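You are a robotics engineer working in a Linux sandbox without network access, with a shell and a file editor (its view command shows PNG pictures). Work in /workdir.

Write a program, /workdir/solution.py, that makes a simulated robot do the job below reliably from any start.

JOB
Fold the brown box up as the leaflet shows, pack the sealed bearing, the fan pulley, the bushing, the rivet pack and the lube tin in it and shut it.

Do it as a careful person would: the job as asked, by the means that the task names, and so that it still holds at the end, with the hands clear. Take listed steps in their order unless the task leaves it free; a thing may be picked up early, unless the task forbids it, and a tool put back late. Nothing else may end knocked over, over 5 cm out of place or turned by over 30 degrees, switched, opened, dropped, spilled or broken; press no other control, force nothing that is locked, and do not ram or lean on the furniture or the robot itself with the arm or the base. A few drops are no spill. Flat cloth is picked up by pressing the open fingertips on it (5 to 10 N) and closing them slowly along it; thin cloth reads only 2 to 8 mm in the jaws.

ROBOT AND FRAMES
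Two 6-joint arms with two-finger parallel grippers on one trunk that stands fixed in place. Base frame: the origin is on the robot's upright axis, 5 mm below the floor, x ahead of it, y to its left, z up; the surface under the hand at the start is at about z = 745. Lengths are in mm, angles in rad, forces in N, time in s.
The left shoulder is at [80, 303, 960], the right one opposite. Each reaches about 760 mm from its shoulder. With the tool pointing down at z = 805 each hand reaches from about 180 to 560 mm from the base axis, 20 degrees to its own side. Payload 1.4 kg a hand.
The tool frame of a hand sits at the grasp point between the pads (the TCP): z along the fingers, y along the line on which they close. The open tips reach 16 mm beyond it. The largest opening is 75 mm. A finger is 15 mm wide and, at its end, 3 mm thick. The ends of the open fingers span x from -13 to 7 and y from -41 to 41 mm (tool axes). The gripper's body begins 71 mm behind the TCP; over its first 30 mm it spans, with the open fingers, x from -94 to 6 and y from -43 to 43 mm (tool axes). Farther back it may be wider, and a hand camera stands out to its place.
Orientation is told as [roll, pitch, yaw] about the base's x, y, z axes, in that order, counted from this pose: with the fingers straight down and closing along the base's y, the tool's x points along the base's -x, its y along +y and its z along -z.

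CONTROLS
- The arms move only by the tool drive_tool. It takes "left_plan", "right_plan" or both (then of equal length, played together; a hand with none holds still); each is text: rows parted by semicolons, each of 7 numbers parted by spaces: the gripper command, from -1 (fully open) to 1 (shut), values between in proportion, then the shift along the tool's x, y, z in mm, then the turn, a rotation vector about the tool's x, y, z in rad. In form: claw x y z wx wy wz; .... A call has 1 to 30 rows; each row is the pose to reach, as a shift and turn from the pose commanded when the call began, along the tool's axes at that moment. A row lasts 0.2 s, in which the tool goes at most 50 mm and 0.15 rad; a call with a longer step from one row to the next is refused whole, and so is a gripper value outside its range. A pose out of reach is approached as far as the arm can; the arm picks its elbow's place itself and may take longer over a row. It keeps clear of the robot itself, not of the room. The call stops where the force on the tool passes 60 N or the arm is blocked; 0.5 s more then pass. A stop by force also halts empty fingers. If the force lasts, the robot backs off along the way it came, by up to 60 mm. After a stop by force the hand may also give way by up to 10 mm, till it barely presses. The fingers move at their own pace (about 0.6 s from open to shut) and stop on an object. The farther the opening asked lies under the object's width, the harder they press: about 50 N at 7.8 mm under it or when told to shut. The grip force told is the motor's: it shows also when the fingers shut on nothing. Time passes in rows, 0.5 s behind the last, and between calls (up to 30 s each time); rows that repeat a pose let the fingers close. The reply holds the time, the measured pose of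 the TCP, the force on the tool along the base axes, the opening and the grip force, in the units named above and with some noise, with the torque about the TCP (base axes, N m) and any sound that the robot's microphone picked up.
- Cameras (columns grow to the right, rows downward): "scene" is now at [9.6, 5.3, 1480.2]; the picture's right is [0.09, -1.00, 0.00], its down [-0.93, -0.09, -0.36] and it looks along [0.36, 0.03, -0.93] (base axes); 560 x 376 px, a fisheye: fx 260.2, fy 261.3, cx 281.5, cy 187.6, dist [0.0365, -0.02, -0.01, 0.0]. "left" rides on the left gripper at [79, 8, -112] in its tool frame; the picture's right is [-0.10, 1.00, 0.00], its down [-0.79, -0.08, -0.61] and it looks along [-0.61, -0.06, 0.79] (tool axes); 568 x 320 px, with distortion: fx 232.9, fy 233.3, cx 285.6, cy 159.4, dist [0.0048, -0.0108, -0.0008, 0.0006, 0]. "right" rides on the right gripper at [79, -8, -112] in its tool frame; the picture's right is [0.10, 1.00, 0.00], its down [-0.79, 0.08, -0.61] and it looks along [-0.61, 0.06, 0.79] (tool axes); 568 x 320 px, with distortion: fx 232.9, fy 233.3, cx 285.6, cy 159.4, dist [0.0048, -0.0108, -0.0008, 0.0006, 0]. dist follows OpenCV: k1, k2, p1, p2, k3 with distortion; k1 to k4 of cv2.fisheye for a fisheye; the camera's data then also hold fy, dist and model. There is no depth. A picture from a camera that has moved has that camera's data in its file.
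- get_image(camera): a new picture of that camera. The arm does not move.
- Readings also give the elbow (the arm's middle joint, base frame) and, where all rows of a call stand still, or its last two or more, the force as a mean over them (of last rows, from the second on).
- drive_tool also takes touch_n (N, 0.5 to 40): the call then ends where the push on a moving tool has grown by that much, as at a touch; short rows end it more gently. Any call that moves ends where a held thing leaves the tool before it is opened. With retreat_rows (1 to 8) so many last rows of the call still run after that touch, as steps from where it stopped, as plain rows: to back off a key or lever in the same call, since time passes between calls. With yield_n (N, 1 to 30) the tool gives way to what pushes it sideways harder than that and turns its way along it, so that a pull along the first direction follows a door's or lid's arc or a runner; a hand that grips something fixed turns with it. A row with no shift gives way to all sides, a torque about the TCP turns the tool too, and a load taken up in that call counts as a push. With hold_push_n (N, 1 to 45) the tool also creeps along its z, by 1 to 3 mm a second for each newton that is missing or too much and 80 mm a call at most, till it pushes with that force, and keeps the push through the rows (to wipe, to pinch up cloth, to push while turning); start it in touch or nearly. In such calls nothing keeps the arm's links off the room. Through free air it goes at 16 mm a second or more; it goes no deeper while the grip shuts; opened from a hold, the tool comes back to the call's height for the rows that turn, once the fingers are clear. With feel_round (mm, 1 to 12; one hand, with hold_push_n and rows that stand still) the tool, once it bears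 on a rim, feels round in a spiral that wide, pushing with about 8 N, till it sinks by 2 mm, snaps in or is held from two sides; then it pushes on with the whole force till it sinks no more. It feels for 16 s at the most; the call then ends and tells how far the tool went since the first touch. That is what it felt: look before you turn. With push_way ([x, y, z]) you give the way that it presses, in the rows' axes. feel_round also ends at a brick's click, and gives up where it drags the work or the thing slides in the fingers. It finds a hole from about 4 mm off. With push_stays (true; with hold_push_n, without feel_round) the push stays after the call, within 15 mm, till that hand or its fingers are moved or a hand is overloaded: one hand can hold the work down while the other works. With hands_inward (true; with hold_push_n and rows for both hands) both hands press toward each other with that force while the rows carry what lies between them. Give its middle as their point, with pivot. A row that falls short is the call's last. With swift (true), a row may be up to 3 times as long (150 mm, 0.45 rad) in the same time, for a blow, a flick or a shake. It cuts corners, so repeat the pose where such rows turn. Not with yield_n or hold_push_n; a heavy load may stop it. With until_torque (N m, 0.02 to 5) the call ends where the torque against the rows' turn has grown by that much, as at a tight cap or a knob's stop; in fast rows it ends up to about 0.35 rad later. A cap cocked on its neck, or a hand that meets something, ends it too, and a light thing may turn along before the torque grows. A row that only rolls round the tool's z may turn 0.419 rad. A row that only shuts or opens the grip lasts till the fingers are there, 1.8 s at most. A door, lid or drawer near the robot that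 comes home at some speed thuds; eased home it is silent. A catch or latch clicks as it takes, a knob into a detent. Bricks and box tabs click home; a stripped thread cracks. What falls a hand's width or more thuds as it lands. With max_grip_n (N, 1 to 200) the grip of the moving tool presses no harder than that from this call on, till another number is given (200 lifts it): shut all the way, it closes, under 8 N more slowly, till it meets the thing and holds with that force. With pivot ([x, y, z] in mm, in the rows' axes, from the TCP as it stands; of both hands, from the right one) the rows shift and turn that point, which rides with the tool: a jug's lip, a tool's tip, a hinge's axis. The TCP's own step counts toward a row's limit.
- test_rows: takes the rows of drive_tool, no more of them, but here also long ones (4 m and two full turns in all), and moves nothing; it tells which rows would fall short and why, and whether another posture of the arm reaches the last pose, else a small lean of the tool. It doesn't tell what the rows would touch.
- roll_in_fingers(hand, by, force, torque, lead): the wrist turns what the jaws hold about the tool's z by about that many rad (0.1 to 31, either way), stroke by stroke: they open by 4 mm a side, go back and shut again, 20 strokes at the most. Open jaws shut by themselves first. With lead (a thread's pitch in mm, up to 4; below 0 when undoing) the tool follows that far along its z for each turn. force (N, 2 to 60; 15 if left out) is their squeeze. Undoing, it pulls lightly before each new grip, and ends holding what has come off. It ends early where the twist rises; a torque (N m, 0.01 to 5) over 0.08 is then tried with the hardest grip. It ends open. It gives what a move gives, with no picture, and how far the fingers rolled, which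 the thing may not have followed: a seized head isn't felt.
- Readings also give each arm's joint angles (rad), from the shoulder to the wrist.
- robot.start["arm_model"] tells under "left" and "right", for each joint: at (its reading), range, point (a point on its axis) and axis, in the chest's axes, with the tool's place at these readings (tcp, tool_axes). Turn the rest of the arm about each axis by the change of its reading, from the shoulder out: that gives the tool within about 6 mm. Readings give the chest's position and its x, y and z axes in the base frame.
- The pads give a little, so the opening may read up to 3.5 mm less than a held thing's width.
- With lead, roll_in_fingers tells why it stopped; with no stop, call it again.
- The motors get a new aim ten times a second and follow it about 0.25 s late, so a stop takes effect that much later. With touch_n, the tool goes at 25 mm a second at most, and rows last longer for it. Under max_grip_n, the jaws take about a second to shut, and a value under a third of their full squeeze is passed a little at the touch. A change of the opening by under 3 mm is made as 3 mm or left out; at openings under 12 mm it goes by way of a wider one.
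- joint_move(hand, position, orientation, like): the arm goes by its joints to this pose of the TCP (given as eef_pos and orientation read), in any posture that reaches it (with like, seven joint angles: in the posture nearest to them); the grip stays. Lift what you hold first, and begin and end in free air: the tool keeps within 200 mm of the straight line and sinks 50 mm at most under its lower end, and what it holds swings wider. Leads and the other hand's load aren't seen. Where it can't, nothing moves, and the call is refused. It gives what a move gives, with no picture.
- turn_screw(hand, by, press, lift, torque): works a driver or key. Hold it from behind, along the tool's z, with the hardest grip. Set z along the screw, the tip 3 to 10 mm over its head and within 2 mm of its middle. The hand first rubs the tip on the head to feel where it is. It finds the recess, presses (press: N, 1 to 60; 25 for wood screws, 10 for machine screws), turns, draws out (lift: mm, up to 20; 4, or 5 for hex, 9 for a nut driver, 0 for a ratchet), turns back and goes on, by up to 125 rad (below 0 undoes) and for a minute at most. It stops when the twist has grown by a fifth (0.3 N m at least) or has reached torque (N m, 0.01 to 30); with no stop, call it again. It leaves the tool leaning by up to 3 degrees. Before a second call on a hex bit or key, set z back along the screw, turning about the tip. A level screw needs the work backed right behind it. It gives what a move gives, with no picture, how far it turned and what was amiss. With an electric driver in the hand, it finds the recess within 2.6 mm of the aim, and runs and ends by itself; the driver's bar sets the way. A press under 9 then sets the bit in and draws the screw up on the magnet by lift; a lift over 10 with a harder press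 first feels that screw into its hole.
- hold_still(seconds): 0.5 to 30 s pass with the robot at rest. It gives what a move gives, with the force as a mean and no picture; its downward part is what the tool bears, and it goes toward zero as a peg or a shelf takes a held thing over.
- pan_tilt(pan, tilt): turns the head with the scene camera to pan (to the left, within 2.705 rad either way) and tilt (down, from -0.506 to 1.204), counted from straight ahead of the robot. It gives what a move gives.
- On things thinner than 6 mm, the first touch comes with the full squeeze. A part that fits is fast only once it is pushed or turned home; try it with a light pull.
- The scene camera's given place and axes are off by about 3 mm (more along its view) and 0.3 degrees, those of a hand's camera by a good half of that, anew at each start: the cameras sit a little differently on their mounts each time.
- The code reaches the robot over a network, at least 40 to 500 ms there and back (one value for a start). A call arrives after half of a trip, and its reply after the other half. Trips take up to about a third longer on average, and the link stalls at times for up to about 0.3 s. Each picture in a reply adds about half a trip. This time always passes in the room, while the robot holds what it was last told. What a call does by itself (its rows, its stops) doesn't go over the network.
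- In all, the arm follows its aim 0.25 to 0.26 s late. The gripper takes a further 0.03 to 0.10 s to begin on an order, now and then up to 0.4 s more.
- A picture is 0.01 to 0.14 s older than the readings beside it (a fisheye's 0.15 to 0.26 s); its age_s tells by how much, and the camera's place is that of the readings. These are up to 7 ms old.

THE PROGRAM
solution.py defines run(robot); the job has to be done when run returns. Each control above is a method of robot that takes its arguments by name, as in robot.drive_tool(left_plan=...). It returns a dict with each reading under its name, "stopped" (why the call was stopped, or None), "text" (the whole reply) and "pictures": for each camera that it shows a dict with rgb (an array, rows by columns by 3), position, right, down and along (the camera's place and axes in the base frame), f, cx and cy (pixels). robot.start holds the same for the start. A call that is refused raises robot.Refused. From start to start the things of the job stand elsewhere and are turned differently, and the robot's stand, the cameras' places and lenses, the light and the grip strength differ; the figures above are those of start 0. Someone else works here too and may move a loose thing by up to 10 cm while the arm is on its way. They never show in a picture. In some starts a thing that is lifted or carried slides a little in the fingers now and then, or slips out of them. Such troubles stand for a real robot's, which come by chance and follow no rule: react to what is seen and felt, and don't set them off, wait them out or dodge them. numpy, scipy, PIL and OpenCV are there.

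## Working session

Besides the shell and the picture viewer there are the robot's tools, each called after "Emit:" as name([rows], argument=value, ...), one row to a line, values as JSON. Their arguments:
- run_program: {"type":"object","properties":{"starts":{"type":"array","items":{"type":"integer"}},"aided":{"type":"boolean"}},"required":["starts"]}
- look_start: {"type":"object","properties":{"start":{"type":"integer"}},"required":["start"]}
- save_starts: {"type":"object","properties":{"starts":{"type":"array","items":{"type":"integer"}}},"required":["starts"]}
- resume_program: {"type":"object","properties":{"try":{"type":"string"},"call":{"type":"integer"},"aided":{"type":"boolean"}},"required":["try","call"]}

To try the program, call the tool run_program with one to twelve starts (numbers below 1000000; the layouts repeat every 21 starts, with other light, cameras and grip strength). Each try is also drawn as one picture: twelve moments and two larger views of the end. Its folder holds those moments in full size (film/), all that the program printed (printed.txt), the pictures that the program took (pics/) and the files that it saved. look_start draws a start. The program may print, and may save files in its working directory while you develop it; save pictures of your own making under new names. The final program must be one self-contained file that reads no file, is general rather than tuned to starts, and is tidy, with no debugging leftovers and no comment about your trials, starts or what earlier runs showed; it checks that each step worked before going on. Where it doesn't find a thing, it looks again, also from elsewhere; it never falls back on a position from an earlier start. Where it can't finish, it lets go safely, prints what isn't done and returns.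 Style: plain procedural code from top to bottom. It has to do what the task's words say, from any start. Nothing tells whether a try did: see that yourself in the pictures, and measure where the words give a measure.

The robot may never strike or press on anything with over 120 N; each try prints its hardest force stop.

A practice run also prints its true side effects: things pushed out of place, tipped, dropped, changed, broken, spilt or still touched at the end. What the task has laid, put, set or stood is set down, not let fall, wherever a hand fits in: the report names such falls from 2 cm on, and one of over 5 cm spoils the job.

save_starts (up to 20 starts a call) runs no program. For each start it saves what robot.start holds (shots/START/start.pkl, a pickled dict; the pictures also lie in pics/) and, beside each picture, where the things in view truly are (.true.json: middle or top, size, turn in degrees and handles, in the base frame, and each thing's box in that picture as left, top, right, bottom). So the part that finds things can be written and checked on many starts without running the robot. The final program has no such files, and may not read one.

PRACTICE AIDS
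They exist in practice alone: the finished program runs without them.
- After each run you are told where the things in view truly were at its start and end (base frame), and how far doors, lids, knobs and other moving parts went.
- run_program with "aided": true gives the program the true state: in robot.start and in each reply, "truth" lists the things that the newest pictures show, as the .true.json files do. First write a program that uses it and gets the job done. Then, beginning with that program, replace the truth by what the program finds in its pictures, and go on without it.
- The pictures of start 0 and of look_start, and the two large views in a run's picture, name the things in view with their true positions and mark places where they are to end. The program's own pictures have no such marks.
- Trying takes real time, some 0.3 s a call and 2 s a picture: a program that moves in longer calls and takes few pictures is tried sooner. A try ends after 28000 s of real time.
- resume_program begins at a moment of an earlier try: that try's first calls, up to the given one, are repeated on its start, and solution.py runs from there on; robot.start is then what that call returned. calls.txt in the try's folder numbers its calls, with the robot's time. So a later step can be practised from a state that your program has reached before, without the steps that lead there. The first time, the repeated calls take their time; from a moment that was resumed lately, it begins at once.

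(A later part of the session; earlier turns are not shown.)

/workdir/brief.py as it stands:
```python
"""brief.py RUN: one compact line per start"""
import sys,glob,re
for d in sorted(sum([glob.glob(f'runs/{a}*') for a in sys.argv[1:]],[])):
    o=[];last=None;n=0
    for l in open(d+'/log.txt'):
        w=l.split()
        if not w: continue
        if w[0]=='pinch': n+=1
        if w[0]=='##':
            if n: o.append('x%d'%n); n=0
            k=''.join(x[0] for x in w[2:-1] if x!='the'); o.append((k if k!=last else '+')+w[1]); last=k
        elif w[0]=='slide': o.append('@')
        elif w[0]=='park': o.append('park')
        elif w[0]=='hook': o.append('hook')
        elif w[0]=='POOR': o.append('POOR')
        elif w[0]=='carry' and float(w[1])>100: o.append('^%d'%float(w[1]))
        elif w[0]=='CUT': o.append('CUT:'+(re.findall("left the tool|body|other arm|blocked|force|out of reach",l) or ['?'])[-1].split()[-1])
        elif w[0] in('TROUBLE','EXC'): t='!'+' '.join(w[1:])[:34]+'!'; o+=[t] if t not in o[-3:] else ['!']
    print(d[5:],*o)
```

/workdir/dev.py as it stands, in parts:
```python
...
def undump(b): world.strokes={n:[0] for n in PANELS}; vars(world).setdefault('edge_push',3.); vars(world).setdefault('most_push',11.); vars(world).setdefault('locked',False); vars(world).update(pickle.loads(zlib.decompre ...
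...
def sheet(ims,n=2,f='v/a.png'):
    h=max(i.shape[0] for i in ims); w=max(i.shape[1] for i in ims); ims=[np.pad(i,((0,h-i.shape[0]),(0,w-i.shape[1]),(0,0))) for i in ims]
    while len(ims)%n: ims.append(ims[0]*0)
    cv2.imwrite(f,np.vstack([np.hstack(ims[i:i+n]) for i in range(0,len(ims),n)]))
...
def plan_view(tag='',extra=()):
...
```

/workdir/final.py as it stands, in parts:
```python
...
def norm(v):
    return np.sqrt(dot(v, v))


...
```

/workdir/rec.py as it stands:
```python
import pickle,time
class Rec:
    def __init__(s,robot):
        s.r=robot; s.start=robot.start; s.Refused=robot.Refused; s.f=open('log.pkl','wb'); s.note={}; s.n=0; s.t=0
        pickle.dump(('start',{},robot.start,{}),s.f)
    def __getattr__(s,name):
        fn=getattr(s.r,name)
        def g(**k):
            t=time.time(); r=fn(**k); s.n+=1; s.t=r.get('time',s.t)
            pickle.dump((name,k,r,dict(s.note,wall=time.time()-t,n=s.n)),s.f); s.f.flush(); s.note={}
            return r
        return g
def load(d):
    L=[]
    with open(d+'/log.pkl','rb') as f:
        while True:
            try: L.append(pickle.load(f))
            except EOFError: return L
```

Emit:
run_program(starts=[65,66,67,68,69,70,71,73], aided=true)

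```text
start 65: the program ran to its end; ended at 2144 s after 1129 calls; force stops 0; side effects: none; picture: runs/095_start65/film.png
truly, at the start (base frame, mm): brown box middle [445.0, 58.0, 748.0], turned 33.0 degrees; sealed bearing middle [600.0, -205.0, 755.0], turned -58.0 degrees; brown box inside top [444.0, 59.0, 749.0], turned 33.0 degrees; fan pulley middle [757.0, -239.0, 757.0], turned -114.0 degrees; bushing middle [387.0, -320.0, 755.0], turned 138.0 degrees; rivet pack middle [629.0, 542.0, 757.0], turned -161.0 degrees; lube tin middle [702.0, 433.0, 757.0], turned 161.0 degrees; brown box left side middle [340.0, -11.0, 748.0], turned to 0.0 degrees (shut 90.0, open 0.0); brown box left back ear middle [277.0, 86.0, 748.0], turned to 0.0 degrees (shut 90.0, open 0.0); brown box left front ear middle [404.0, -109.0, 748.0], turned to -0.0 degrees (shut 90.0, open 0.0); brown box lid flap middle [264.0, 336.0, 748.0], turned to 0.0 degrees (shut 90.0, open 0.0); brown box front wall middle [508.0, -39.0, 748.0], turned to -0.0 degrees (shut 90.0, open 0.0); brown box back wall middle [382.0, 155.0, 748.0], turned to -0.0 degrees (shut 90.0, open 0.0); brown box left lid wing middle [223.0, 187.0, 748.0], turned to 0.0 degrees (shut 90.0, open 0.0); brown box wall top middle [523.0, -62.0, 748.0], turned to -0.0 degrees (shut 90.0, open 0.0); brown box inner wall middle [538.0, -85.0, 748.0], turned to -0.0 degrees (shut 90.0, open 0.0)
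truly, at the end (base frame, mm): brown box wall top middle [385.0, -187.0, 796.0], turned to 78.5 degrees (shut 90.0, open 0.0); brown box front wall middle [384.0, -190.0, 772.0], turned to 89.5 degrees (shut 90.0, open 0.0); brown box inner wall middle [387.0, -183.0, 773.0], turned to 100.4 degrees (shut 90.0, open 0.0); brown box left side middle [325.0, -66.0, 772.0], turned to 90.3 degrees (shut 90.0, open 0.0); brown box left lid wing middle [331.0, -64.0, 774.0], turned to 90.8 degrees (shut 90.0, open 0.0); brown box lid middle [422.0, -99.0, 792.0], turned to 94.4 degrees (shut 90.0, open 0.0); brown box right side middle [513.0, -144.0, 772.0], turned to 89.5 degrees (shut 90.0, open 0.0); brown box left back ear middle [384.0, 5.0, 771.0], turned to 89.5 degrees (shut 90.0, open 0.0); brown box back wall middle [454.0, -19.0, 772.0], turned to 87.8 degrees (shut 90.0, open 0.0)
truly, parts that move: brown box left side turns from 90 (shut) to 0 (open) degrees: 0 at the start, 0 to 140.8 on the way, 90.3 at the end; brown box left back ear turns from 90 (shut) to 0 (open) degrees: 0 at the start, -13.1 to 152.6 on the way, 89.5 at the end; brown box left front ear turns from 90 (shut) to 0 (open) degrees: -0 at the start, -13.1 to 139.2 on the way, 89.6 at the end; brown box lid flap turns from 90 (shut) to 0 (open) degrees: 0 at the start, 0 to 110 on the way, 85.4 at the end; brown box front wall turns from 90 (shut) to 0 (open) degrees: -0 at the start, -1.4 to 90.6 on the way, 89.5 at the end; brown box back wall turns from 90 (shut) to 0 (open) degrees: -0 at the start, -0.8 to 90.6 on the way, 87.8 at the end; brown box left lid wing turns from 90 (shut) to 0 (open) degrees: 0 at the start, 0 to 152.9 on the way, 90.8 at the end; brown box wall top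 turns from 90 (shut) to 0 (open) degrees: -0 at the start, -0.1 to 80 on the way, 78.5 at the end

start 66: the program ran to its end; ended at 2423 s after 1069 calls; force stops 2, the hardest at 60 N; side effects: none; picture: runs/095_start66/film.png
truly, at the start (base frame, mm): brown box middle [429.0, 8.0, 743.0], turned -15.0 degrees; sealed bearing middle [442.0, -344.0, 750.0], turned 105.0 degrees; brown box inside top [429.0, 10.0, 745.0], turned -15.0 degrees; fan pulley middle [350.0, -216.0, 753.0], turned 54.0 degrees; bushing middle [439.0, -233.0, 751.0], turned -102.0 degrees; rivet pack middle [650.0, 190.0, 753.0], turned 104.0 degrees; lube tin middle [411.0, 428.0, 751.0], turned -175.0 degrees; brown box left front ear middle [278.0, -74.0, 743.0], turned to -0.0 degrees (shut 90.0, open 0.0); brown box inner wall middle [386.0, -157.0, 743.0], turned to 0.0 degrees (shut 90.0, open 0.0); brown box wall top middle [393.0, -131.0, 743.0], turned to 0.0 degrees (shut 90.0, open 0.0); brown box front wall middle [400.0, -104.0, 743.0], turned to -0.0 degrees (shut 90.0, open 0.0); brown box left back ear middle [337.0, 151.0, 743.0], turned to 0.0 degrees (shut 90.0, open 0.0); brown box left side middle [307.0, 40.0, 743.0], turned to 0.0 degrees (shut 90.0, open 0.0); brown box left lid wing middle [375.0, 259.0, 743.0], turned to 0.0 degrees (shut 90.0, open 0.0); brown box back wall middle [458.0, 120.0, 743.0], turned to -0.0 degrees (shut 90.0, open 0.0); brown box right front ear middle [521.0, -137.0, 743.0], turned to 0.0 degrees (shut 90.0, open 0.0)
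truly, at the end (base frame, mm): brown box middle [432.0, -95.0, 743.0], turned -23.0 degrees; sealed bearing middle [396.0, -446.0, 750.0], turned 106.0 degrees; brown box inside top [433.0, -93.0, 745.0], turned -23.0 degrees; fan pulley middle [547.0, -444.0, 753.0], turned 129.0 degrees; bushing middle [429.0, -92.0, 754.0], turned -13.0 degrees; rivet pack middle [686.0, 185.0, 753.0], turned 89.0 degrees; lube tin middle [420.0, -23.0, 754.0], turned 140.0 degrees; brown box wall top middle [398.0, -176.0, 792.0], turned to 80.0 degrees (shut 90.0, open 0.0); brown box front wall middle [396.0, -179.0, 767.0], turned to 89.5 degrees (shut 90.0, open 0.0); brown box inner wall middle [399.0, -173.0, 769.0], turned to 99.0 degrees (shut 90.0, open 0.0); brown box left lid wing middle [413.0, 104.0, 853.0], turned to 94.3 degrees (shut 90.0, open 0.0); brown box left side middle [339.0, -55.0, 767.0], turned to 90.5 degrees (shut 90.0, open 0.0); brown box lid flap middle [527.0, 129.0, 921.0], turned to 50.7 degrees (shut 90.0, open 0.0); brown box left back ear middle [399.0, 17.0, 767.0], turned to 87.9 degrees (shut 90.0, open 0.0); brown box lid middle [506.0, 78.0, 838.0], turned to 7.6 degrees (shut 90.0, open 0.0); brown box right side middle [526.0, -135.0, 767.0], turned to 88.7 degrees (shut 90.0, open 0.0)
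truly, parts that move: brown box left front ear turns from 90 (shut) to 0 (open) degrees: -0 at the start, -9.6 to 139.3 on the way, 89.6 at the end; brown box inner wall turns from 90 (shut) to 0 (open) degrees: 0 at the start, -0.4 to 122.1 on the way, 99 at the end; brown box wall top turns from 90 (shut) to 0 (open) degrees: 0 at the start, -1 to 81.9 on the way, 80 at the end; brown box front wall turns from 90 (shut) to 0 (open) degrees: -0 at the start, -0.4 to 90.6 on the way, 89.5 at the end; brown box left back ear turns from 90 (shut) to 0 (open) degrees: 0 at the start, -9.6 to 149.3 on the way, 87.9 at the end; brown box left side turns from 90 (shut) to 0 (open) degrees: 0 at the start, 0 to 139.1 on the way, 90.5 at the end; brown box left lid wing turns from 90 (shut) to 0 (open) degrees: 0 at the start, -0.1 to 159.2 on the way, 94.3 at the end; brown box back wall turns from 90 (shut) to 0 (open) degrees: -0 at the start, -0.6 to 42.1 on the way, 39.8 at the end
fold the left side: a move was cut short: stopped in row 19 (right hand): the force on the tool passed its limit at 60 N (the readings are from after the stop); the commanded pose is now the measured one
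fold the right side: a move was cut short: stopped in row 22 (right hand): the force on the tool passed its limit at 60 N (the readings are from after the stop); the commanded pose is now the measured one
pack the bushing: the jaws did not get the bushing
pack the rivet pack: no hand gets at the rivet pack
pack the rivet pack: no hand gets at the rivet pack
pack the rivet pack: no hand gets at the rivet pack
pack the rivet pack: no hand gets at the rivet pack
pack the rivet pack: no hand gets at the rivet pack
pack the rivet pack: no hand gets at the rivet pack
pack the rivet pack: no hand gets at the rivet pack
pack the rivet pack: no hand gets at the rivet pack
pack the rivet pack: no hand gets at the rivet pack
Stopped, could not pack the rivet pack. Not done: packing the parts, shutting the box.

start 67: the program ran to its end; ended at 2822 s after 1230 calls; force stops 0; side effects: none; picture: runs/095_start67/film.png
truly, at the start (base frame, mm): brown box middle [460.0, -89.0, 745.0], turned 140.0 degrees; sealed bearing middle [485.0, -551.0, 752.0], turned -164.0 degrees; brown box inside top [459.0, -90.0, 746.0], turned 140.0 degrees; fan pulley middle [478.0, -659.0, 755.0], turned 87.0 degrees; bushing middle [379.0, -568.0, 752.0], turned 168.0 degrees; rivet pack middle [430.0, 173.0, 754.0], turned -62.0 degrees; lube tin middle [714.0, 34.0, 753.0], turned 6.0 degrees; brown box right front ear middle [439.0, 82.0, 745.0], turned to -0.0 degrees (shut 90.0, open 0.0); brown box lid flap middle [248.0, -344.0, 745.0], turned to 0.0 degrees (shut 90.0, open 0.0); brown box right side middle [364.0, -9.0, 745.0], turned to 0.0 degrees (shut 90.0, open 0.0); brown box left lid wing middle [402.0, -339.0, 745.0], turned to 0.0 degrees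 (shut 90.0, open 0.0)
truly, at the end (base frame, mm): brown box middle [451.0, 174.0, 745.0], turned -153.0 degrees; sealed bearing middle [430.0, 119.0, 755.0], turned -37.0 degrees; brown box inside top [452.0, 172.0, 746.0], turned -153.0 degrees; fan pulley middle [394.0, 159.0, 758.0], turned -149.0 degrees; bushing middle [453.0, 155.0, 755.0], turned -73.0 degrees; rivet pack middle [500.0, 148.0, 757.0], turned -113.0 degrees; lube tin middle [467.0, 208.0, 756.0], turned -59.0 degrees; brown box wall top middle [411.0, 252.0, 794.0], turned to 78.7 degrees (shut 90.0, open 0.0); brown box front wall middle [410.0, 255.0, 769.0], turned to 89.5 degrees (shut 90.0, open 0.0); brown box inner wall middle [413.0, 249.0, 771.0], turned to 100.3 degrees (shut 90.0, open 0.0); brown box right side middle [360.0, 127.0, 769.0], turned to 88.9 degrees (shut 90.0, open 0.0); brown box right lid wing middle [402.0, 52.0, 868.0], turned to 84.5 degrees (shut 90.0, open 0.0); brown box lid flap middle [483.0, 111.0, 956.0], turned to 69.4 degrees (shut 90.0, open 0.0); brown box right back ear middle [425.0, 60.0, 769.0], turned to 88.8 degrees (shut 90.0, open 0.0); brown box lid middle [499.0, 80.0, 868.0], turned to 48.3 degrees (shut 90.0, open 0.0); brown box left side middle [542.0, 220.0, 769.0], turned to 88.7 degrees (shut 90.0, open 0.0)
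truly, parts that move: brown box right front ear turns from 90 (shut) to 0 (open) degrees: -0 at the start, -12.3 to 136.4 on the way, 89.6 at the end; brown box lid flap turns from 90 (shut) to 0 (open) degrees: 0 at the start, 0 to 170.8 on the way, 69.4 at the end; brown box right side turns from 90 (shut) to 0 (open) degrees: 0 at the start, 0 to 140.4 on the way, 88.9 at the end; brown box left lid wing turns from 90 (shut) to 0 (open) degrees: 0 at the start, 0 to 154 on the way, 83.7 at the end; brown box lid turns from 90 (shut) to 0 (open) degrees: -0 at the start, -0.6 to 91.8 on the way, 48.3 at the end; brown box right lid wing turns from 90 (shut) to 0 (open) degrees: 0 at the start, 0 to 154.5 on the way, 84.5 at the end; brown box back wall turns from 90 (shut) to 0 (open) degrees: -0 at the start, -2.1 to 91 on the way, 52 at the end; brown box right back ear turns from 90 (shut) to 0 (open) degrees: 0 at the start, -12.3 to 153.8 on the way, 88.8 at the end
shut the lid: a move was cut short: stopped in row 2 (left hand): the arm was blocked (hand on something outside); the commanded pose is now the measured one
shut the lid: a move was cut short: stopped in row 2 (left hand): the arm was blocked (hand on something outside); the commanded pose is now the measured one
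shut the lid: a move was cut short: stopped in row 1 (left hand): the arm was blocked (hand on something outside); the commanded pose is now the measured one
Stopped, could not shut the lid. Not done: shutting the box.

start 68: the program ran to its end; ended at 2092 s after 1075 calls; force stops 0; side effects: none; picture: runs/095_start68/film.png
truly, at the start (base frame, mm): brown box middle [488.0, -5.0, 742.0], turned 25.0 degrees; sealed bearing middle [440.0, -351.0, 749.0], turned 67.0 degrees; brown box inside top [488.0, -3.0, 744.0], turned 25.0 degrees; fan pulley middle [611.0, -279.0, 752.0], turned -5.0 degrees; bushing middle [417.0, -261.0, 749.0], turned 170.0 degrees; rivet pack middle [348.0, 424.0, 752.0], turned -70.0 degrees; lube tin middle [521.0, 423.0, 750.0], turned -58.0 degrees; brown box left lid wing middle [286.0, 154.0, 742.0], turned to 0.0 degrees (shut 90.0, open 0.0); brown box left back ear middle [326.0, 47.0, 742.0], turned to 0.0 degrees (shut 90.0, open 0.0); brown box lid middle [393.0, 200.0, 742.0], turned to 0.0 degrees (shut 90.0, open 0.0); brown box back wall middle [439.0, 100.0, 742.0], turned to -0.0 degrees (shut 90.0, open 0.0); brown box lid flap middle [348.0, 297.0, 742.0], turned to 0.0 degrees (shut 90.0, open 0.0); brown box left side middle [375.0, -58.0, 742.0], turned to 0.0 degrees (shut 90.0, open 0.0); brown box right lid wing middle [496.0, 252.0, 742.0], turned to 0.0 degrees (shut 90.0, open 0.0); brown box right back ear middle [553.0, 153.0, 742.0], turned to 0.0 degrees (shut 90.0, open 0.0); brown box right side middle [602.0, 49.0, 742.0], turned to 0.0 degrees (shut 90.0, open 0.0)
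truly, at the end (base frame, mm): brown box wall top middle [380.0, -207.0, 791.0], turned to 80.0 degrees (shut 90.0, open 0.0); brown box front wall middle [379.0, -210.0, 766.0], turned to 89.5 degrees (shut 90.0, open 0.0); brown box inner wall middle [382.0, -204.0, 768.0], turned to 99.0 degrees (shut 90.0, open 0.0); brown box left side middle [319.0, -87.0, 766.0], turned to 90.6 degrees (shut 90.0, open 0.0); brown box left lid wing middle [326.0, -86.0, 768.0], turned to 94.0 degrees (shut 90.0, open 0.0); brown box lid middle [416.0, -119.0, 787.0], turned to 94.2 degrees (shut 90.0, open 0.0); brown box right side middle [508.0, -163.0, 766.0], turned to 89.5 degrees (shut 90.0, open 0.0); brown box left back ear middle [377.0, -15.0, 766.0], turned to 89.5 degrees (shut 90.0, open 0.0); brown box back wall middle [448.0, -39.0, 766.0], turned to 88.0 degrees (shut 90.0, open 0.0)
truly, parts that move: brown box left lid wing turns from 90 (shut) to 0 (open) degrees: 0 at the start, 0 to 158.7 on the way, 94 at the end; brown box left back ear turns from 90 (shut) to 0 (open) degrees: 0 at the start, -42.7 to 149.8 on the way, 89.5 at the end; brown box lid turns from 90 (shut) to 0 (open) degrees: 0 at the start, -0.5 to 94.2 on the way, 94.2 at the end; brown box back wall turns from 90 (shut) to 0 (open) degrees: -0 at the start, -1 to 90.6 on the way, 88 at the end; brown box lid flap turns from 90 (shut) to 0 (open) degrees: 0 at the start, 0 to 113.9 on the way, 85.7 at the end; brown box left side turns from 90 (shut) to 0 (open) degrees: 0 at the start, 0 to 150.1 on the way, 90.6 at the end; brown box right lid wing turns from 90 (shut) to 0 (open) degrees: 0 at the start, 0 to 151.7 on the way, 90.1 at the end; brown box right back ear turns from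 90 (shut) to 0 (open) degrees: 0 at the start, 0 to 157.8 on the way, 89.4 at the end
fold the right side: a move was cut short: stopped in row 7 (right hand): the held thing left the tool; the commanded pose is now the measured one

start 69: the program ran to its end; ended at 2161 s after 1055 calls; force stops 0; side effects: none; picture: runs/095_start69/film.png
truly, at the start (base frame, mm): brown box middle [477.0, 45.0, 733.0], turned -24.0 degrees; sealed bearing middle [610.0, -186.0, 740.0], turned -79.0 degrees; brown box inside top [478.0, 46.0, 734.0], turned -24.0 degrees; fan pulley middle [392.0, -250.0, 742.0], turned 65.0 degrees; bushing middle [447.0, -372.0, 740.0], turned 111.0 degrees; rivet pack middle [353.0, 332.0, 743.0], turned 172.0 degrees; lube tin middle [381.0, 547.0, 742.0], turned 67.0 degrees; brown box left side middle [363.0, 97.0, 733.0], turned to 0.0 degrees (shut 90.0, open 0.0); brown box left front ear middle [314.0, -10.0, 733.0], turned to -0.0 degrees (shut 90.0, open 0.0); brown box left back ear middle [410.0, 201.0, 733.0], turned to 0.0 degrees (shut 90.0, open 0.0); brown box inner wall middle [407.0, -110.0, 733.0], turned to 0.0 degrees (shut 90.0, open 0.0); brown box wall top middle [418.0, -86.0, 733.0], turned to -0.0 degrees (shut 90.0, open 0.0); brown box front wall middle [430.0, -61.0, 733.0], turned to -0.0 degrees (shut 90.0, open 0.0); brown box back wall middle [525.0, 150.0, 733.0], turned to -0.0 degrees (shut 90.0, open 0.0); brown box left lid wing middle [466.0, 302.0, 733.0], turned to 0.0 degrees (shut 90.0, open 0.0); brown box right front ear middle [543.0, -114.0, 733.0], turned to -0.0 degrees (shut 90.0, open 0.0)
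truly, at the end (base frame, mm): brown box wall top middle [390.0, -228.0, 781.0], turned to 87.7 degrees (shut 90.0, open 0.0); brown box front wall middle [389.0, -231.0, 757.0], turned to 89.4 degrees (shut 90.0, open 0.0); brown box inner wall middle [392.0, -224.0, 758.0], turned to 91.5 degrees (shut 90.0, open 0.0); brown box left side middle [320.0, -113.0, 757.0], turned to 89.6 degrees (shut 90.0, open 0.0); brown box left lid wing middle [328.0, -110.0, 759.0], turned to 94.2 degrees (shut 90.0, open 0.0); brown box lid middle [419.0, -137.0, 778.0], turned to 94.7 degrees (shut 90.0, open 0.0); brown box left back ear middle [373.0, -37.0, 757.0], turned to 89.4 degrees (shut 90.0, open 0.0); brown box right side middle [514.0, -175.0, 757.0], turned to 89.6 degrees (shut 90.0, open 0.0); brown box back wall middle [446.0, -55.0, 757.0], turned to 87.5 degrees (shut 90.0, open 0.0)
truly, parts that move: brown box left side turns from 90 (shut) to 0 (open) degrees: 0 at the start, -0.1 to 137.4 on the way, 89.6 at the end; brown box left front ear turns from 90 (shut) to 0 (open) degrees: -0 at the start, -6 to 136.4 on the way, 89.6 at the end; brown box left back ear turns from 90 (shut) to 0 (open) degrees: 0 at the start, -6 to 148.3 on the way, 89.4 at the end; brown box inner wall turns from 90 (shut) to 0 (open) degrees: 0 at the start, -0.4 to 122.2 on the way, 91.5 at the end; brown box wall top turns from 90 (shut) to 0 (open) degrees: -0 at the start, -0.3 to 89.7 on the way, 87.7 at the end; brown box front wall turns from 90 (shut) to 0 (open) degrees: -0 at the start, -0.1 to 94.4 on the way, 89.4 at the end; brown box back wall turns from 90 (shut) to 0 (open) degrees: -0 at the start, -0.7 to 90.5 on the way, 87.5 at the end; brown box left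 lid wing turns from 90 (shut) to 0 (open) degrees: 0 at the start, 0 to 159.2 on the way, 94.2 at the end
shut the lid: a move was cut short: stopped in row 3 (left hand): the arm was blocked (hand on something outside); the commanded pose is now the measured one

start 70: the program ran to its end; ended at 2479 s after 1111 calls; force stops 0; side effects: none; picture: runs/095_start70/film.png
truly, at the start (base frame, mm): brown box middle [455.0, -88.0, 734.0], turned -21.0 degrees; sealed bearing middle [279.0, -386.0, 741.0], turned 58.0 degrees; brown box inside top [456.0, -86.0, 736.0], turned -21.0 degrees; fan pulley middle [470.0, -399.0, 743.0], turned 59.0 degrees; bushing middle [198.0, -451.0, 741.0], turned 135.0 degrees; rivet pack middle [345.0, 198.0, 743.0], turned 91.0 degrees; lube tin middle [466.0, 329.0, 742.0], turned 138.0 degrees; brown box left back ear middle [380.0, 65.0, 734.0], turned to 0.0 degrees (shut 90.0, open 0.0); brown box left side middle [338.0, -43.0, 734.0], turned to 0.0 degrees (shut 90.0, open 0.0); brown box inner wall middle [394.0, -246.0, 734.0], turned to 0.0 degrees (shut 90.0, open 0.0); brown box left front ear middle [296.0, -152.0, 734.0], turned to -0.0 degrees (shut 90.0, open 0.0); brown box wall top middle [404.0, -221.0, 734.0], turned to -0.0 degrees (shut 90.0, open 0.0); brown box front wall middle [413.0, -196.0, 734.0], turned to -0.0 degrees (shut 90.0, open 0.0); brown box left lid wing middle [430.0, 168.0, 734.0], turned to 0.0 degrees (shut 90.0, open 0.0); brown box back wall middle [497.0, 20.0, 734.0], turned to -0.0 degrees (shut 90.0, open 0.0); brown box lid middle [537.0, 123.0, 734.0], turned to 0.0 degrees (shut 90.0, open 0.0)
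truly, at the end (base frame, mm): brown box wall top middle [387.0, -200.0, 783.0], turned to 78.4 degrees (shut 90.0, open 0.0); brown box front wall middle [386.0, -203.0, 758.0], turned to 89.5 degrees (shut 90.0, open 0.0); brown box inner wall middle [389.0, -196.0, 760.0], turned to 100.5 degrees (shut 90.0, open 0.0); brown box left side middle [325.0, -80.0, 758.0], turned to 90.5 degrees (shut 90.0, open 0.0); brown box left lid wing middle [332.0, -78.0, 760.0], turned to 93.2 degrees (shut 90.0, open 0.0); brown box lid middle [422.0, -110.0, 779.0], turned to 94.6 degrees (shut 90.0, open 0.0); brown box left back ear middle [382.0, -8.0, 758.0], turned to 89.5 degrees (shut 90.0, open 0.0); brown box right side middle [514.0, -154.0, 758.0], turned to 89.6 degrees (shut 90.0, open 0.0)
truly, parts that move: brown box left back ear turns from 90 (shut) to 0 (open) degrees: 0 at the start, -9.9 to 153.1 on the way, 89.5 at the end; brown box left side turns from 90 (shut) to 0 (open) degrees: 0 at the start, 0 to 139.3 on the way, 90.5 at the end; brown box inner wall turns from 90 (shut) to 0 (open) degrees: 0 at the start, 0 to 122 on the way, 100.5 at the end; brown box left front ear turns from 90 (shut) to 0 (open) degrees: -0 at the start, -9.9 to 135.6 on the way, 89.6 at the end; brown box wall top turns from 90 (shut) to 0 (open) degrees: -0 at the start, -1.9 to 80.4 on the way, 78.4 at the end; brown box front wall turns from 90 (shut) to 0 (open) degrees: -0 at the start, -0.4 to 90.7 on the way, 89.5 at the end; brown box left lid wing turns from 90 (shut) to 0 (open) degrees: 0 at the start, 0 to 157.5 on the way, 93.2 at the end; brown box back wall turns from 90 (shut) to 0 (open) degrees: -0 at the start, -1.3 to 90.5 on the way, 87.5 at the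 end

start 71: the program ran to its end; ended at 2007 s after 1112 calls; force stops 1, the hardest at 60 N; side effects: none; picture: runs/095_start71/film.png
truly, at the start (base frame, mm): brown box middle [485.0, -149.0, 738.0], turned -8.0 degrees; sealed bearing middle [476.0, -514.0, 744.0], turned -104.0 degrees; brown box inside top [485.0, -147.0, 740.0], turned -8.0 degrees; fan pulley middle [318.0, -463.0, 748.0], turned 104.0 degrees; bushing middle [304.0, -377.0, 746.0], turned -2.0 degrees; rivet pack middle [443.0, 282.0, 746.0], turned -147.0 degrees; lube tin middle [337.0, 239.0, 747.0], turned 17.0 degrees; brown box left front ear middle [343.0, -246.0, 738.0], turned to 0.0 degrees (shut 90.0, open 0.0); brown box left back ear middle [377.0, -16.0, 738.0], turned to 0.0 degrees (shut 90.0, open 0.0); brown box left side middle [360.0, -130.0, 738.0], turned to 0.0 degrees (shut 90.0, open 0.0); brown box left lid wing middle [404.0, 95.0, 738.0], turned to 0.0 degrees (shut 90.0, open 0.0); brown box wall top middle [464.0, -290.0, 738.0], turned to 0.0 degrees (shut 90.0, open 0.0); brown box inner wall middle [460.0, -317.0, 738.0], turned to 0.0 degrees (shut 90.0, open 0.0); brown box front wall middle [468.0, -263.0, 738.0], turned to -0.0 degrees (shut 90.0, open 0.0); brown box back wall middle [501.0, -34.0, 738.0], turned to -0.0 degrees (shut 90.0, open 0.0); brown box lid middle [518.0, 75.0, 738.0], turned to 0.0 degrees (shut 90.0, open 0.0)
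truly, at the end (base frame, mm): brown box wall top middle [383.0, -204.0, 787.0], turned to 79.9 degrees (shut 90.0, open 0.0); brown box front wall middle [382.0, -207.0, 762.0], turned to 89.5 degrees (shut 90.0, open 0.0); brown box inner wall middle [384.0, -201.0, 764.0], turned to 99.2 degrees (shut 90.0, open 0.0); brown box left side middle [322.0, -84.0, 762.0], turned to 89.8 degrees (shut 90.0, open 0.0); brown box left lid wing middle [329.0, -82.0, 764.0], turned to 93.4 degrees (shut 90.0, open 0.0); brown box lid middle [419.0, -116.0, 783.0], turned to 94.6 degrees (shut 90.0, open 0.0); brown box right side middle [511.0, -161.0, 762.0], turned to 89.5 degrees (shut 90.0, open 0.0); brown box left back ear middle [381.0, -12.0, 762.0], turned to 90.1 degrees (shut 90.0, open 0.0); brown box back wall middle [451.0, -36.0, 762.0], turned to 87.6 degrees (shut 90.0, open 0.0)
truly, parts that move: brown box left front ear turns from 90 (shut) to 0 (open) degrees: 0 at the start, -4.9 to 136.6 on the way, 89.6 at the end; brown box left back ear turns from 90 (shut) to 0 (open) degrees: 0 at the start, -4.9 to 152.6 on the way, 90.1 at the end; brown box left side turns from 90 (shut) to 0 (open) degrees: 0 at the start, 0 to 136.9 on the way, 89.8 at the end; brown box left lid wing turns from 90 (shut) to 0 (open) degrees: 0 at the start, 0 to 157.3 on the way, 93.4 at the end; brown box wall top turns from 90 (shut) to 0 (open) degrees: 0 at the start, -0.4 to 81.5 on the way, 79.9 at the end; brown box inner wall turns from 90 (shut) to 0 (open) degrees: 0 at the start, -0.4 to 124 on the way, 99.2 at the end; brown box front wall turns from 90 (shut) to 0 (open) degrees: -0 at the start, -2.1 to 92 on the way, 89.5 at the end; brown box back wall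 turns from 90 (shut) to 0 (open) degrees: -0 at the start, -0.6 to 90.6 on the way, 87.6 at the end
fold the right side: a move was cut short: stopped in row 3 (right hand): the force on the tool passed its limit at 60 N (the readings are from after the stop); the commanded pose is now the measured one

start 73: the program ran to its end; ended at 1446 s after 662 calls; force stops 0; side effects: none; picture: runs/095_start73/film.png
truly, at the start (base frame, mm): brown box middle [435.0, -360.0, 749.0], turned -17.0 degrees; sealed bearing middle [453.0, -648.0, 755.0], turned 94.0 degrees; brown box inside top [436.0, -358.0, 751.0], turned -17.0 degrees; fan pulley middle [166.0, -566.0, 759.0], turned 131.0 degrees; bushing middle [131.0, -488.0, 756.0], turned -67.0 degrees; rivet pack middle [706.0, -101.0, 758.0], turned 49.0 degrees; lube tin middle [604.0, 75.0, 758.0], turned 180.0 degrees; brown box left front ear middle [281.0, -435.0, 749.0], turned to -0.0 degrees (shut 90.0, open 0.0); brown box inner wall middle [385.0, -522.0, 749.0], turned to 0.0 degrees (shut 90.0, open 0.0); brown box wall top middle [393.0, -497.0, 749.0], turned to -0.0 degrees (shut 90.0, open 0.0); brown box front wall middle [401.0, -470.0, 749.0], turned to -0.0 degrees (shut 90.0, open 0.0); brown box left side middle [315.0, -322.0, 749.0], turned to 0.0 degrees (shut 90.0, open 0.0); brown box right front ear middle [520.0, -509.0, 749.0], turned to -0.0 degrees (shut 90.0, open 0.0)
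truly, at the end (base frame, mm): brown box middle [353.0, -367.0, 749.0], turned -22.0 degrees; sealed bearing middle [453.0, -648.0, 755.0], turned 94.0 degrees; brown box inside top [353.0, -365.0, 751.0], turned -22.0 degrees; fan pulley middle [166.0, -566.0, 759.0], turned 131.0 degrees; bushing middle [131.0, -488.0, 756.0], turned -67.0 degrees; rivet pack middle [708.0, -100.0, 758.0], turned 49.0 degrees; lube tin middle [604.0, 75.0, 758.0], turned 180.0 degrees; brown box left side middle [258.0, -329.0, 773.0], turned to 89.5 degrees (shut 90.0, open 0.0); brown box left back ear middle [316.0, -257.0, 773.0], turned to 90.3 degrees (shut 90.0, open 0.0); brown box wall top middle [320.0, -449.0, 798.0], turned to 78.5 degrees (shut 90.0, open 0.0); brown box inner wall middle [321.0, -445.0, 775.0], turned to 100.5 degrees (shut 90.0, open 0.0); brown box front wall middle [318.0, -452.0, 773.0], turned to 89.5 degrees (shut 90.0, open 0.0); brown box back wall middle [396.0, -259.0, 749.0], turned to -0.0 degrees (shut 90.0, open 0.0); brown box left lid wing middle [351.0, -118.0, 768.0], turned to 96.8 degrees (shut 90.0, open 0.0); brown box right back ear middle [455.0, -314.0, 774.0], turned to 92.4 degrees (shut 90.0, open 0.0); brown box right side middle [447.0, -405.0, 773.0], turned to 88.8 degrees (shut 90.0, open 0.0)
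truly, parts that move: brown box left front ear turns from 90 (shut) to 0 (open) degrees: -0 at the start, -9.9 to 135.4 on the way, 89.6 at the end; brown box inner wall turns from 90 (shut) to 0 (open) degrees: 0 at the start, 0 to 126.3 on the way, 100.5 at the end; brown box wall top turns from 90 (shut) to 0 (open) degrees: -0 at the start, -0.6 to 80.3 on the way, 78.5 at the end; brown box front wall turns from 90 (shut) to 0 (open) degrees: -0 at the start, -0.1 to 92.3 on the way, 89.5 at the end; brown box left side turns from 90 (shut) to 0 (open) degrees: 0 at the start, 0 to 139.3 on the way, 89.5 at the end; brown box right front ear turns from 90 (shut) to 0 (open) degrees: -0 at the start, -4.6 to 133.9 on the way, 89.6 at the end; brown box left back ear turns from 90 (shut) to 0 (open) degrees: 0 at the start, -9.9 to 154.7 on the way, 90.3 at the end; brown box back wall turns from 90 (shut) to 0 (open) degrees: -0 at the start, -0.7 to 1.9 on the way, -0 at the end
lift the lid: the arms have no room to lift the lid
lift the lid: the arms have no room to lift the lid
lift the lid: the arms have no room to lift the lid
lift the lid: the arms have no room to lift the lid
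lift the lid: the arms have no room to lift the lid
lift the lid: the arms have no room to lift the lid
Stopped, could not lift the lid. Not done: folding the back wall and lid, packing the parts, shutting the box.
```

```bash
cd /workdir && python brief.py 095; sed -n "/^## [0-9]* pack the bushing/,\$p" runs/095_start66/log.txt | head -70
```

```text
095_start65 fls49 x8 +229 x1 frs246 @ park park x8 +403 x3 flfe437 frfe456 flbe475 +493 frbe511 +529 ffw547 CUT:tool x1 +587 liw610 @ flw647 x5 frw762 @ x4 ff844 x3 ll890 @ rbw922 @ @ pb962 prp984 plt1010 hook +1018 pfp1041 hook +1049 psb1071 sl1095 e1129
095_start66 fls50 CUT:force !a move was cut short: stopped in r! x1 +143 x5 frs229 @ park park park CUT:force !a move was cut short: stopped in r! x2 +334 x4 flfe375 @ frfe405 flbe424 +442 frbe460 @ +490 ffw508 @ CUT:tool x1 +554 x1 +606 liw629 flw654 @ x5 frw779 @ x5 ff867 x3 ll925 @ rbw957 @ pb985 !the jaws did not get the bushing! +999 plt1020 prp1042 !no hand gets at the rivet pack! +1045 ! +1048 !no hand gets at the rivet pack! +1051 ! +1054 !no hand gets at the rivet pack! +1057 ! +1060 !no hand gets at the rivet pack! +1063 ! +1066 !no hand gets at the rivet pack! e1069
095_start67 frs53 x6 fls146 x8 flfe261 @ park frfe310 flbe329 @ +359 frbe377 +395 ffw413 x1 +439 liw462 @ @ flw511 @ x5 frw602 @ x4 ff685 @ x3 ll757 rbw777 @ pb805 ^121 pfp829 ^121 psb853 plt876 hook +884 @ hook +904 prp925 sl947 CUT:blocked !a move was cut short: stopped in r! +981 CUT:arm CUT:arm CUT:arm CUT:arm CUT:arm CUT:arm CUT:arm CUT:arm CUT:arm CUT:arm CUT:arm CUT:arm CUT:arm CUT:arm CUT:arm CUT:arm CUT:arm CUT:arm CUT:arm CUT:arm CUT:arm CUT:arm CUT:arm CUT:arm CUT:arm CUT:arm CUT:arm CUT:arm CUT:arm CUT:arm CUT:arm CUT:blocked !a move was cut short: stopped in r! +1076 CUT:arm CUT:arm CUT:arm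 CUT:arm CUT:arm CUT:arm CUT:arm CUT:arm CUT:arm CUT:blocked !a move was cut short: stopped in r! +1125 CUT:arm +1162 +1196 e1230
095_start68 fls52 x8 +169 x3 frs202 @ park CUT:tool !a move was cut short: stopped in r! +220 @ park park park x2 +320 x3 +354 x2 flfe379 @ frfe410 POOR flbe429 +447 frbe465 @ +495 CUT:tool ffw517 @ x1 +584 x1 +638 liw661 flw686 @ x4 frw754 @ x4 ff823 x3 ll870 @ rbw902 @ pb930 plt952 prp976 pfp998 psb1020 sl1041 e1075
095_start69 fls50 x3 +184 x5 frs272 @ park park x2 +367 x4 flfe412 @ frfe443 flbe462 +480 frbe498 @ +528 ffw546 x1 +578 @ liw613 +633 flw657 x4 frw737 @ x4 ff802 x3 ll844 @ rbw876 @ pb904 plt926 prp952 ^121 psb976 pfp997 sl1018 CUT:blocked !a move was cut short: stopped in r! CUT:arm CUT:arm e1055
095_start70 fls57 x5 frs148 @ park x4 +245 x4 flfe290 @ frfe321 flbe340 +358 frbe376 +394 ffw412 x1 +434 x1 +488 liw511 flw534 @ x5 frw684 @ x3 +782 x4 ff859 x3 ll901 @ rbw933 @ pb961 prp982 ^121 plt1006 pfp1031 psb1053 sl1074 CUT:arm e1111
095_start71 fls53 x6 frs145 @ park x4 +299 x4 +403 CUT:force !a move was cut short: stopped in r! +424 @ x4 flfe496 frfe515 flbe533 +551 frbe569 +587 ffw605 x1 +664 liw687 flw713 @ park x4 frw798 @ x4 ff871 x3 ll909 @ rbw941 @ pb969 prp991 plt1014 psb1036 pfp1057 sl1078 e1112
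095_start73 frs57 x7 fls148 CUT:body x3 +217 CUT:body x5 flfe272 frfe291 flbe310 @ +340 frbe358 @ +388 ffw406 CUT:tool x1 +434 @ @ @ liw469 flw500 @ x3 frw550 @ x3 ff605 x3 ll644 !the arms have no room to lift the ! +647 ! +650 !the arms have no room to lift the ! +653 ! +656 !the arms have no room to lift the ! +659 ! e662
## 985 pack the bushing t2133
pack bushing r [647. -341.5 743.8 1.8 0.6] [435.9 -89.2 746.8 2.6 0.6]
carry 89.17679000016585
see bushing 0.77 [1. -1.5] 35.0 err [4. 0.]
 at tip 287,-149,-2 F -1,1,6 B=40 Fl=51 I=99 Lbe=88 box=(430,-96,743,-23,0)
see bushing 0.05 [10. 17.5] 38.0 err [-21. 94.]
miss [3.4 1.4 -0. ]
width 0.0
TROUBLE the jaws did not get the bushing
L999 0.95 Lbe84(88) B35 Fl51 Rw89
saw bushing [683. -419.] 0.88
## 999 pack the bushing t2162
pack bushing r [683. -419. 743.8 1. 0.7] [435.9 -89.8 746.8 1.3 0.7]
carry 88.57206996714024
see bushing 0.75 [2. -1.] 35.0 err [6. -1.]
 at tip 354,-199,-1 F -3,-1,6 Lid=8
see bushing 0.42 [-7.5 0. ] 35.0 err [-2. -1.]
miss [-5.3 0.8 -0. ]
width 33.9
 put tip -5,3,2 F -2,-5,6 
see bushing 0.42 [4. -2.5] 35.0 err [6. -2.]
## 1020 pack the lube tin t2204
pack lube tin l [411.5 426.5 743.8 0.3 0.1] [412.9 -31.7 746.8 5.8 0.1]
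carry 88.48045582909583
see lube tin 0.74 [1.5 3.5] 46.0 err [2. 2.]
 at tip -229,482,-3 F 1,0,6 F=90
see lube tin 0.61 [1.5 -1. ] 46.0 err [4. 1.]
miss [3.7 1.2 0. ]
width 45.2
L1032 0.78 @437,-95,-22
 put tip -38,75,4 F -3,1,7 
see lube tin 0.63 [-2.5 -1.5] 46.0 err [3. 2.]
## 1042 pack the rivet pack t2264
TROUBLE no hand gets at the rivet pack
L1045 0.96 Rbe88 Fl48(51)
## 1045 pack the rivet pack t2264
TROUBLE no hand gets at the rivet pack
## 1048 pack the rivet pack t2264
TROUBLE no hand gets at the rivet pack
## 1051 pack the rivet pack t2264
TROUBLE no hand gets at the rivet pack
L1054 0.96 Lw93
## 1054 pack the rivet pack t2264
TROUBLE no hand gets at the rivet pack
L1057 0.96 Lbe81(88)
## 1057 pack the rivet pack t2264
TROUBLE no hand gets at the rivet pack
## 1060 pack the rivet pack t2264
TROUBLE no hand gets at the rivet pack
## 1063 pack the rivet pack t2264
TROUBLE no hand gets at the rivet pack
## 1066 pack the rivet pack t2264
TROUBLE no hand gets at the rivet pack
## 1069 end t2264
```

```bash
cd /workdir && cat > t19.py <<'E'
from dev import *
ims=[]
for run,n in (('095_start66',1042),('095_start73',644),('095_start73',57),('095_start67',947)):
    undump(open(f'runs/{run}/ck_{n}.pkl','rb').read()); ims.append(plan_view(run))
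sheet([cv2.resize(i,None,fx=1.5,fy=1.5) for i in ims])
import rec
last={}
for n,k,r,note in rec.load('runs/095_start66')[1:]:
    for t in r.get('truth',[]):
        if t['name']=='rivet pack' and norm(np.subtract(t['centre'],last.get(1,0)))>2: last[1]=t['centre']; print(note['n'],n,t['centre'],t['yaw'])
E
OMP_NUM_THREADS=1 python t19.py; grep -n "rivet" runs/095_start66/log.txt | head -4
```

```text
1 joint_move [650.0, 190.0, 753.0] 104.0
599 drive_tool [686.0, 185.0, 753.0] 89.0
9:saw rivet pack [654. 192.] 0.84
131:saw rivet pack [689. 186.] 0.83
245:## 1042 pack the rivet pack t2264
246:TROUBLE no hand gets at the rivet pack
```

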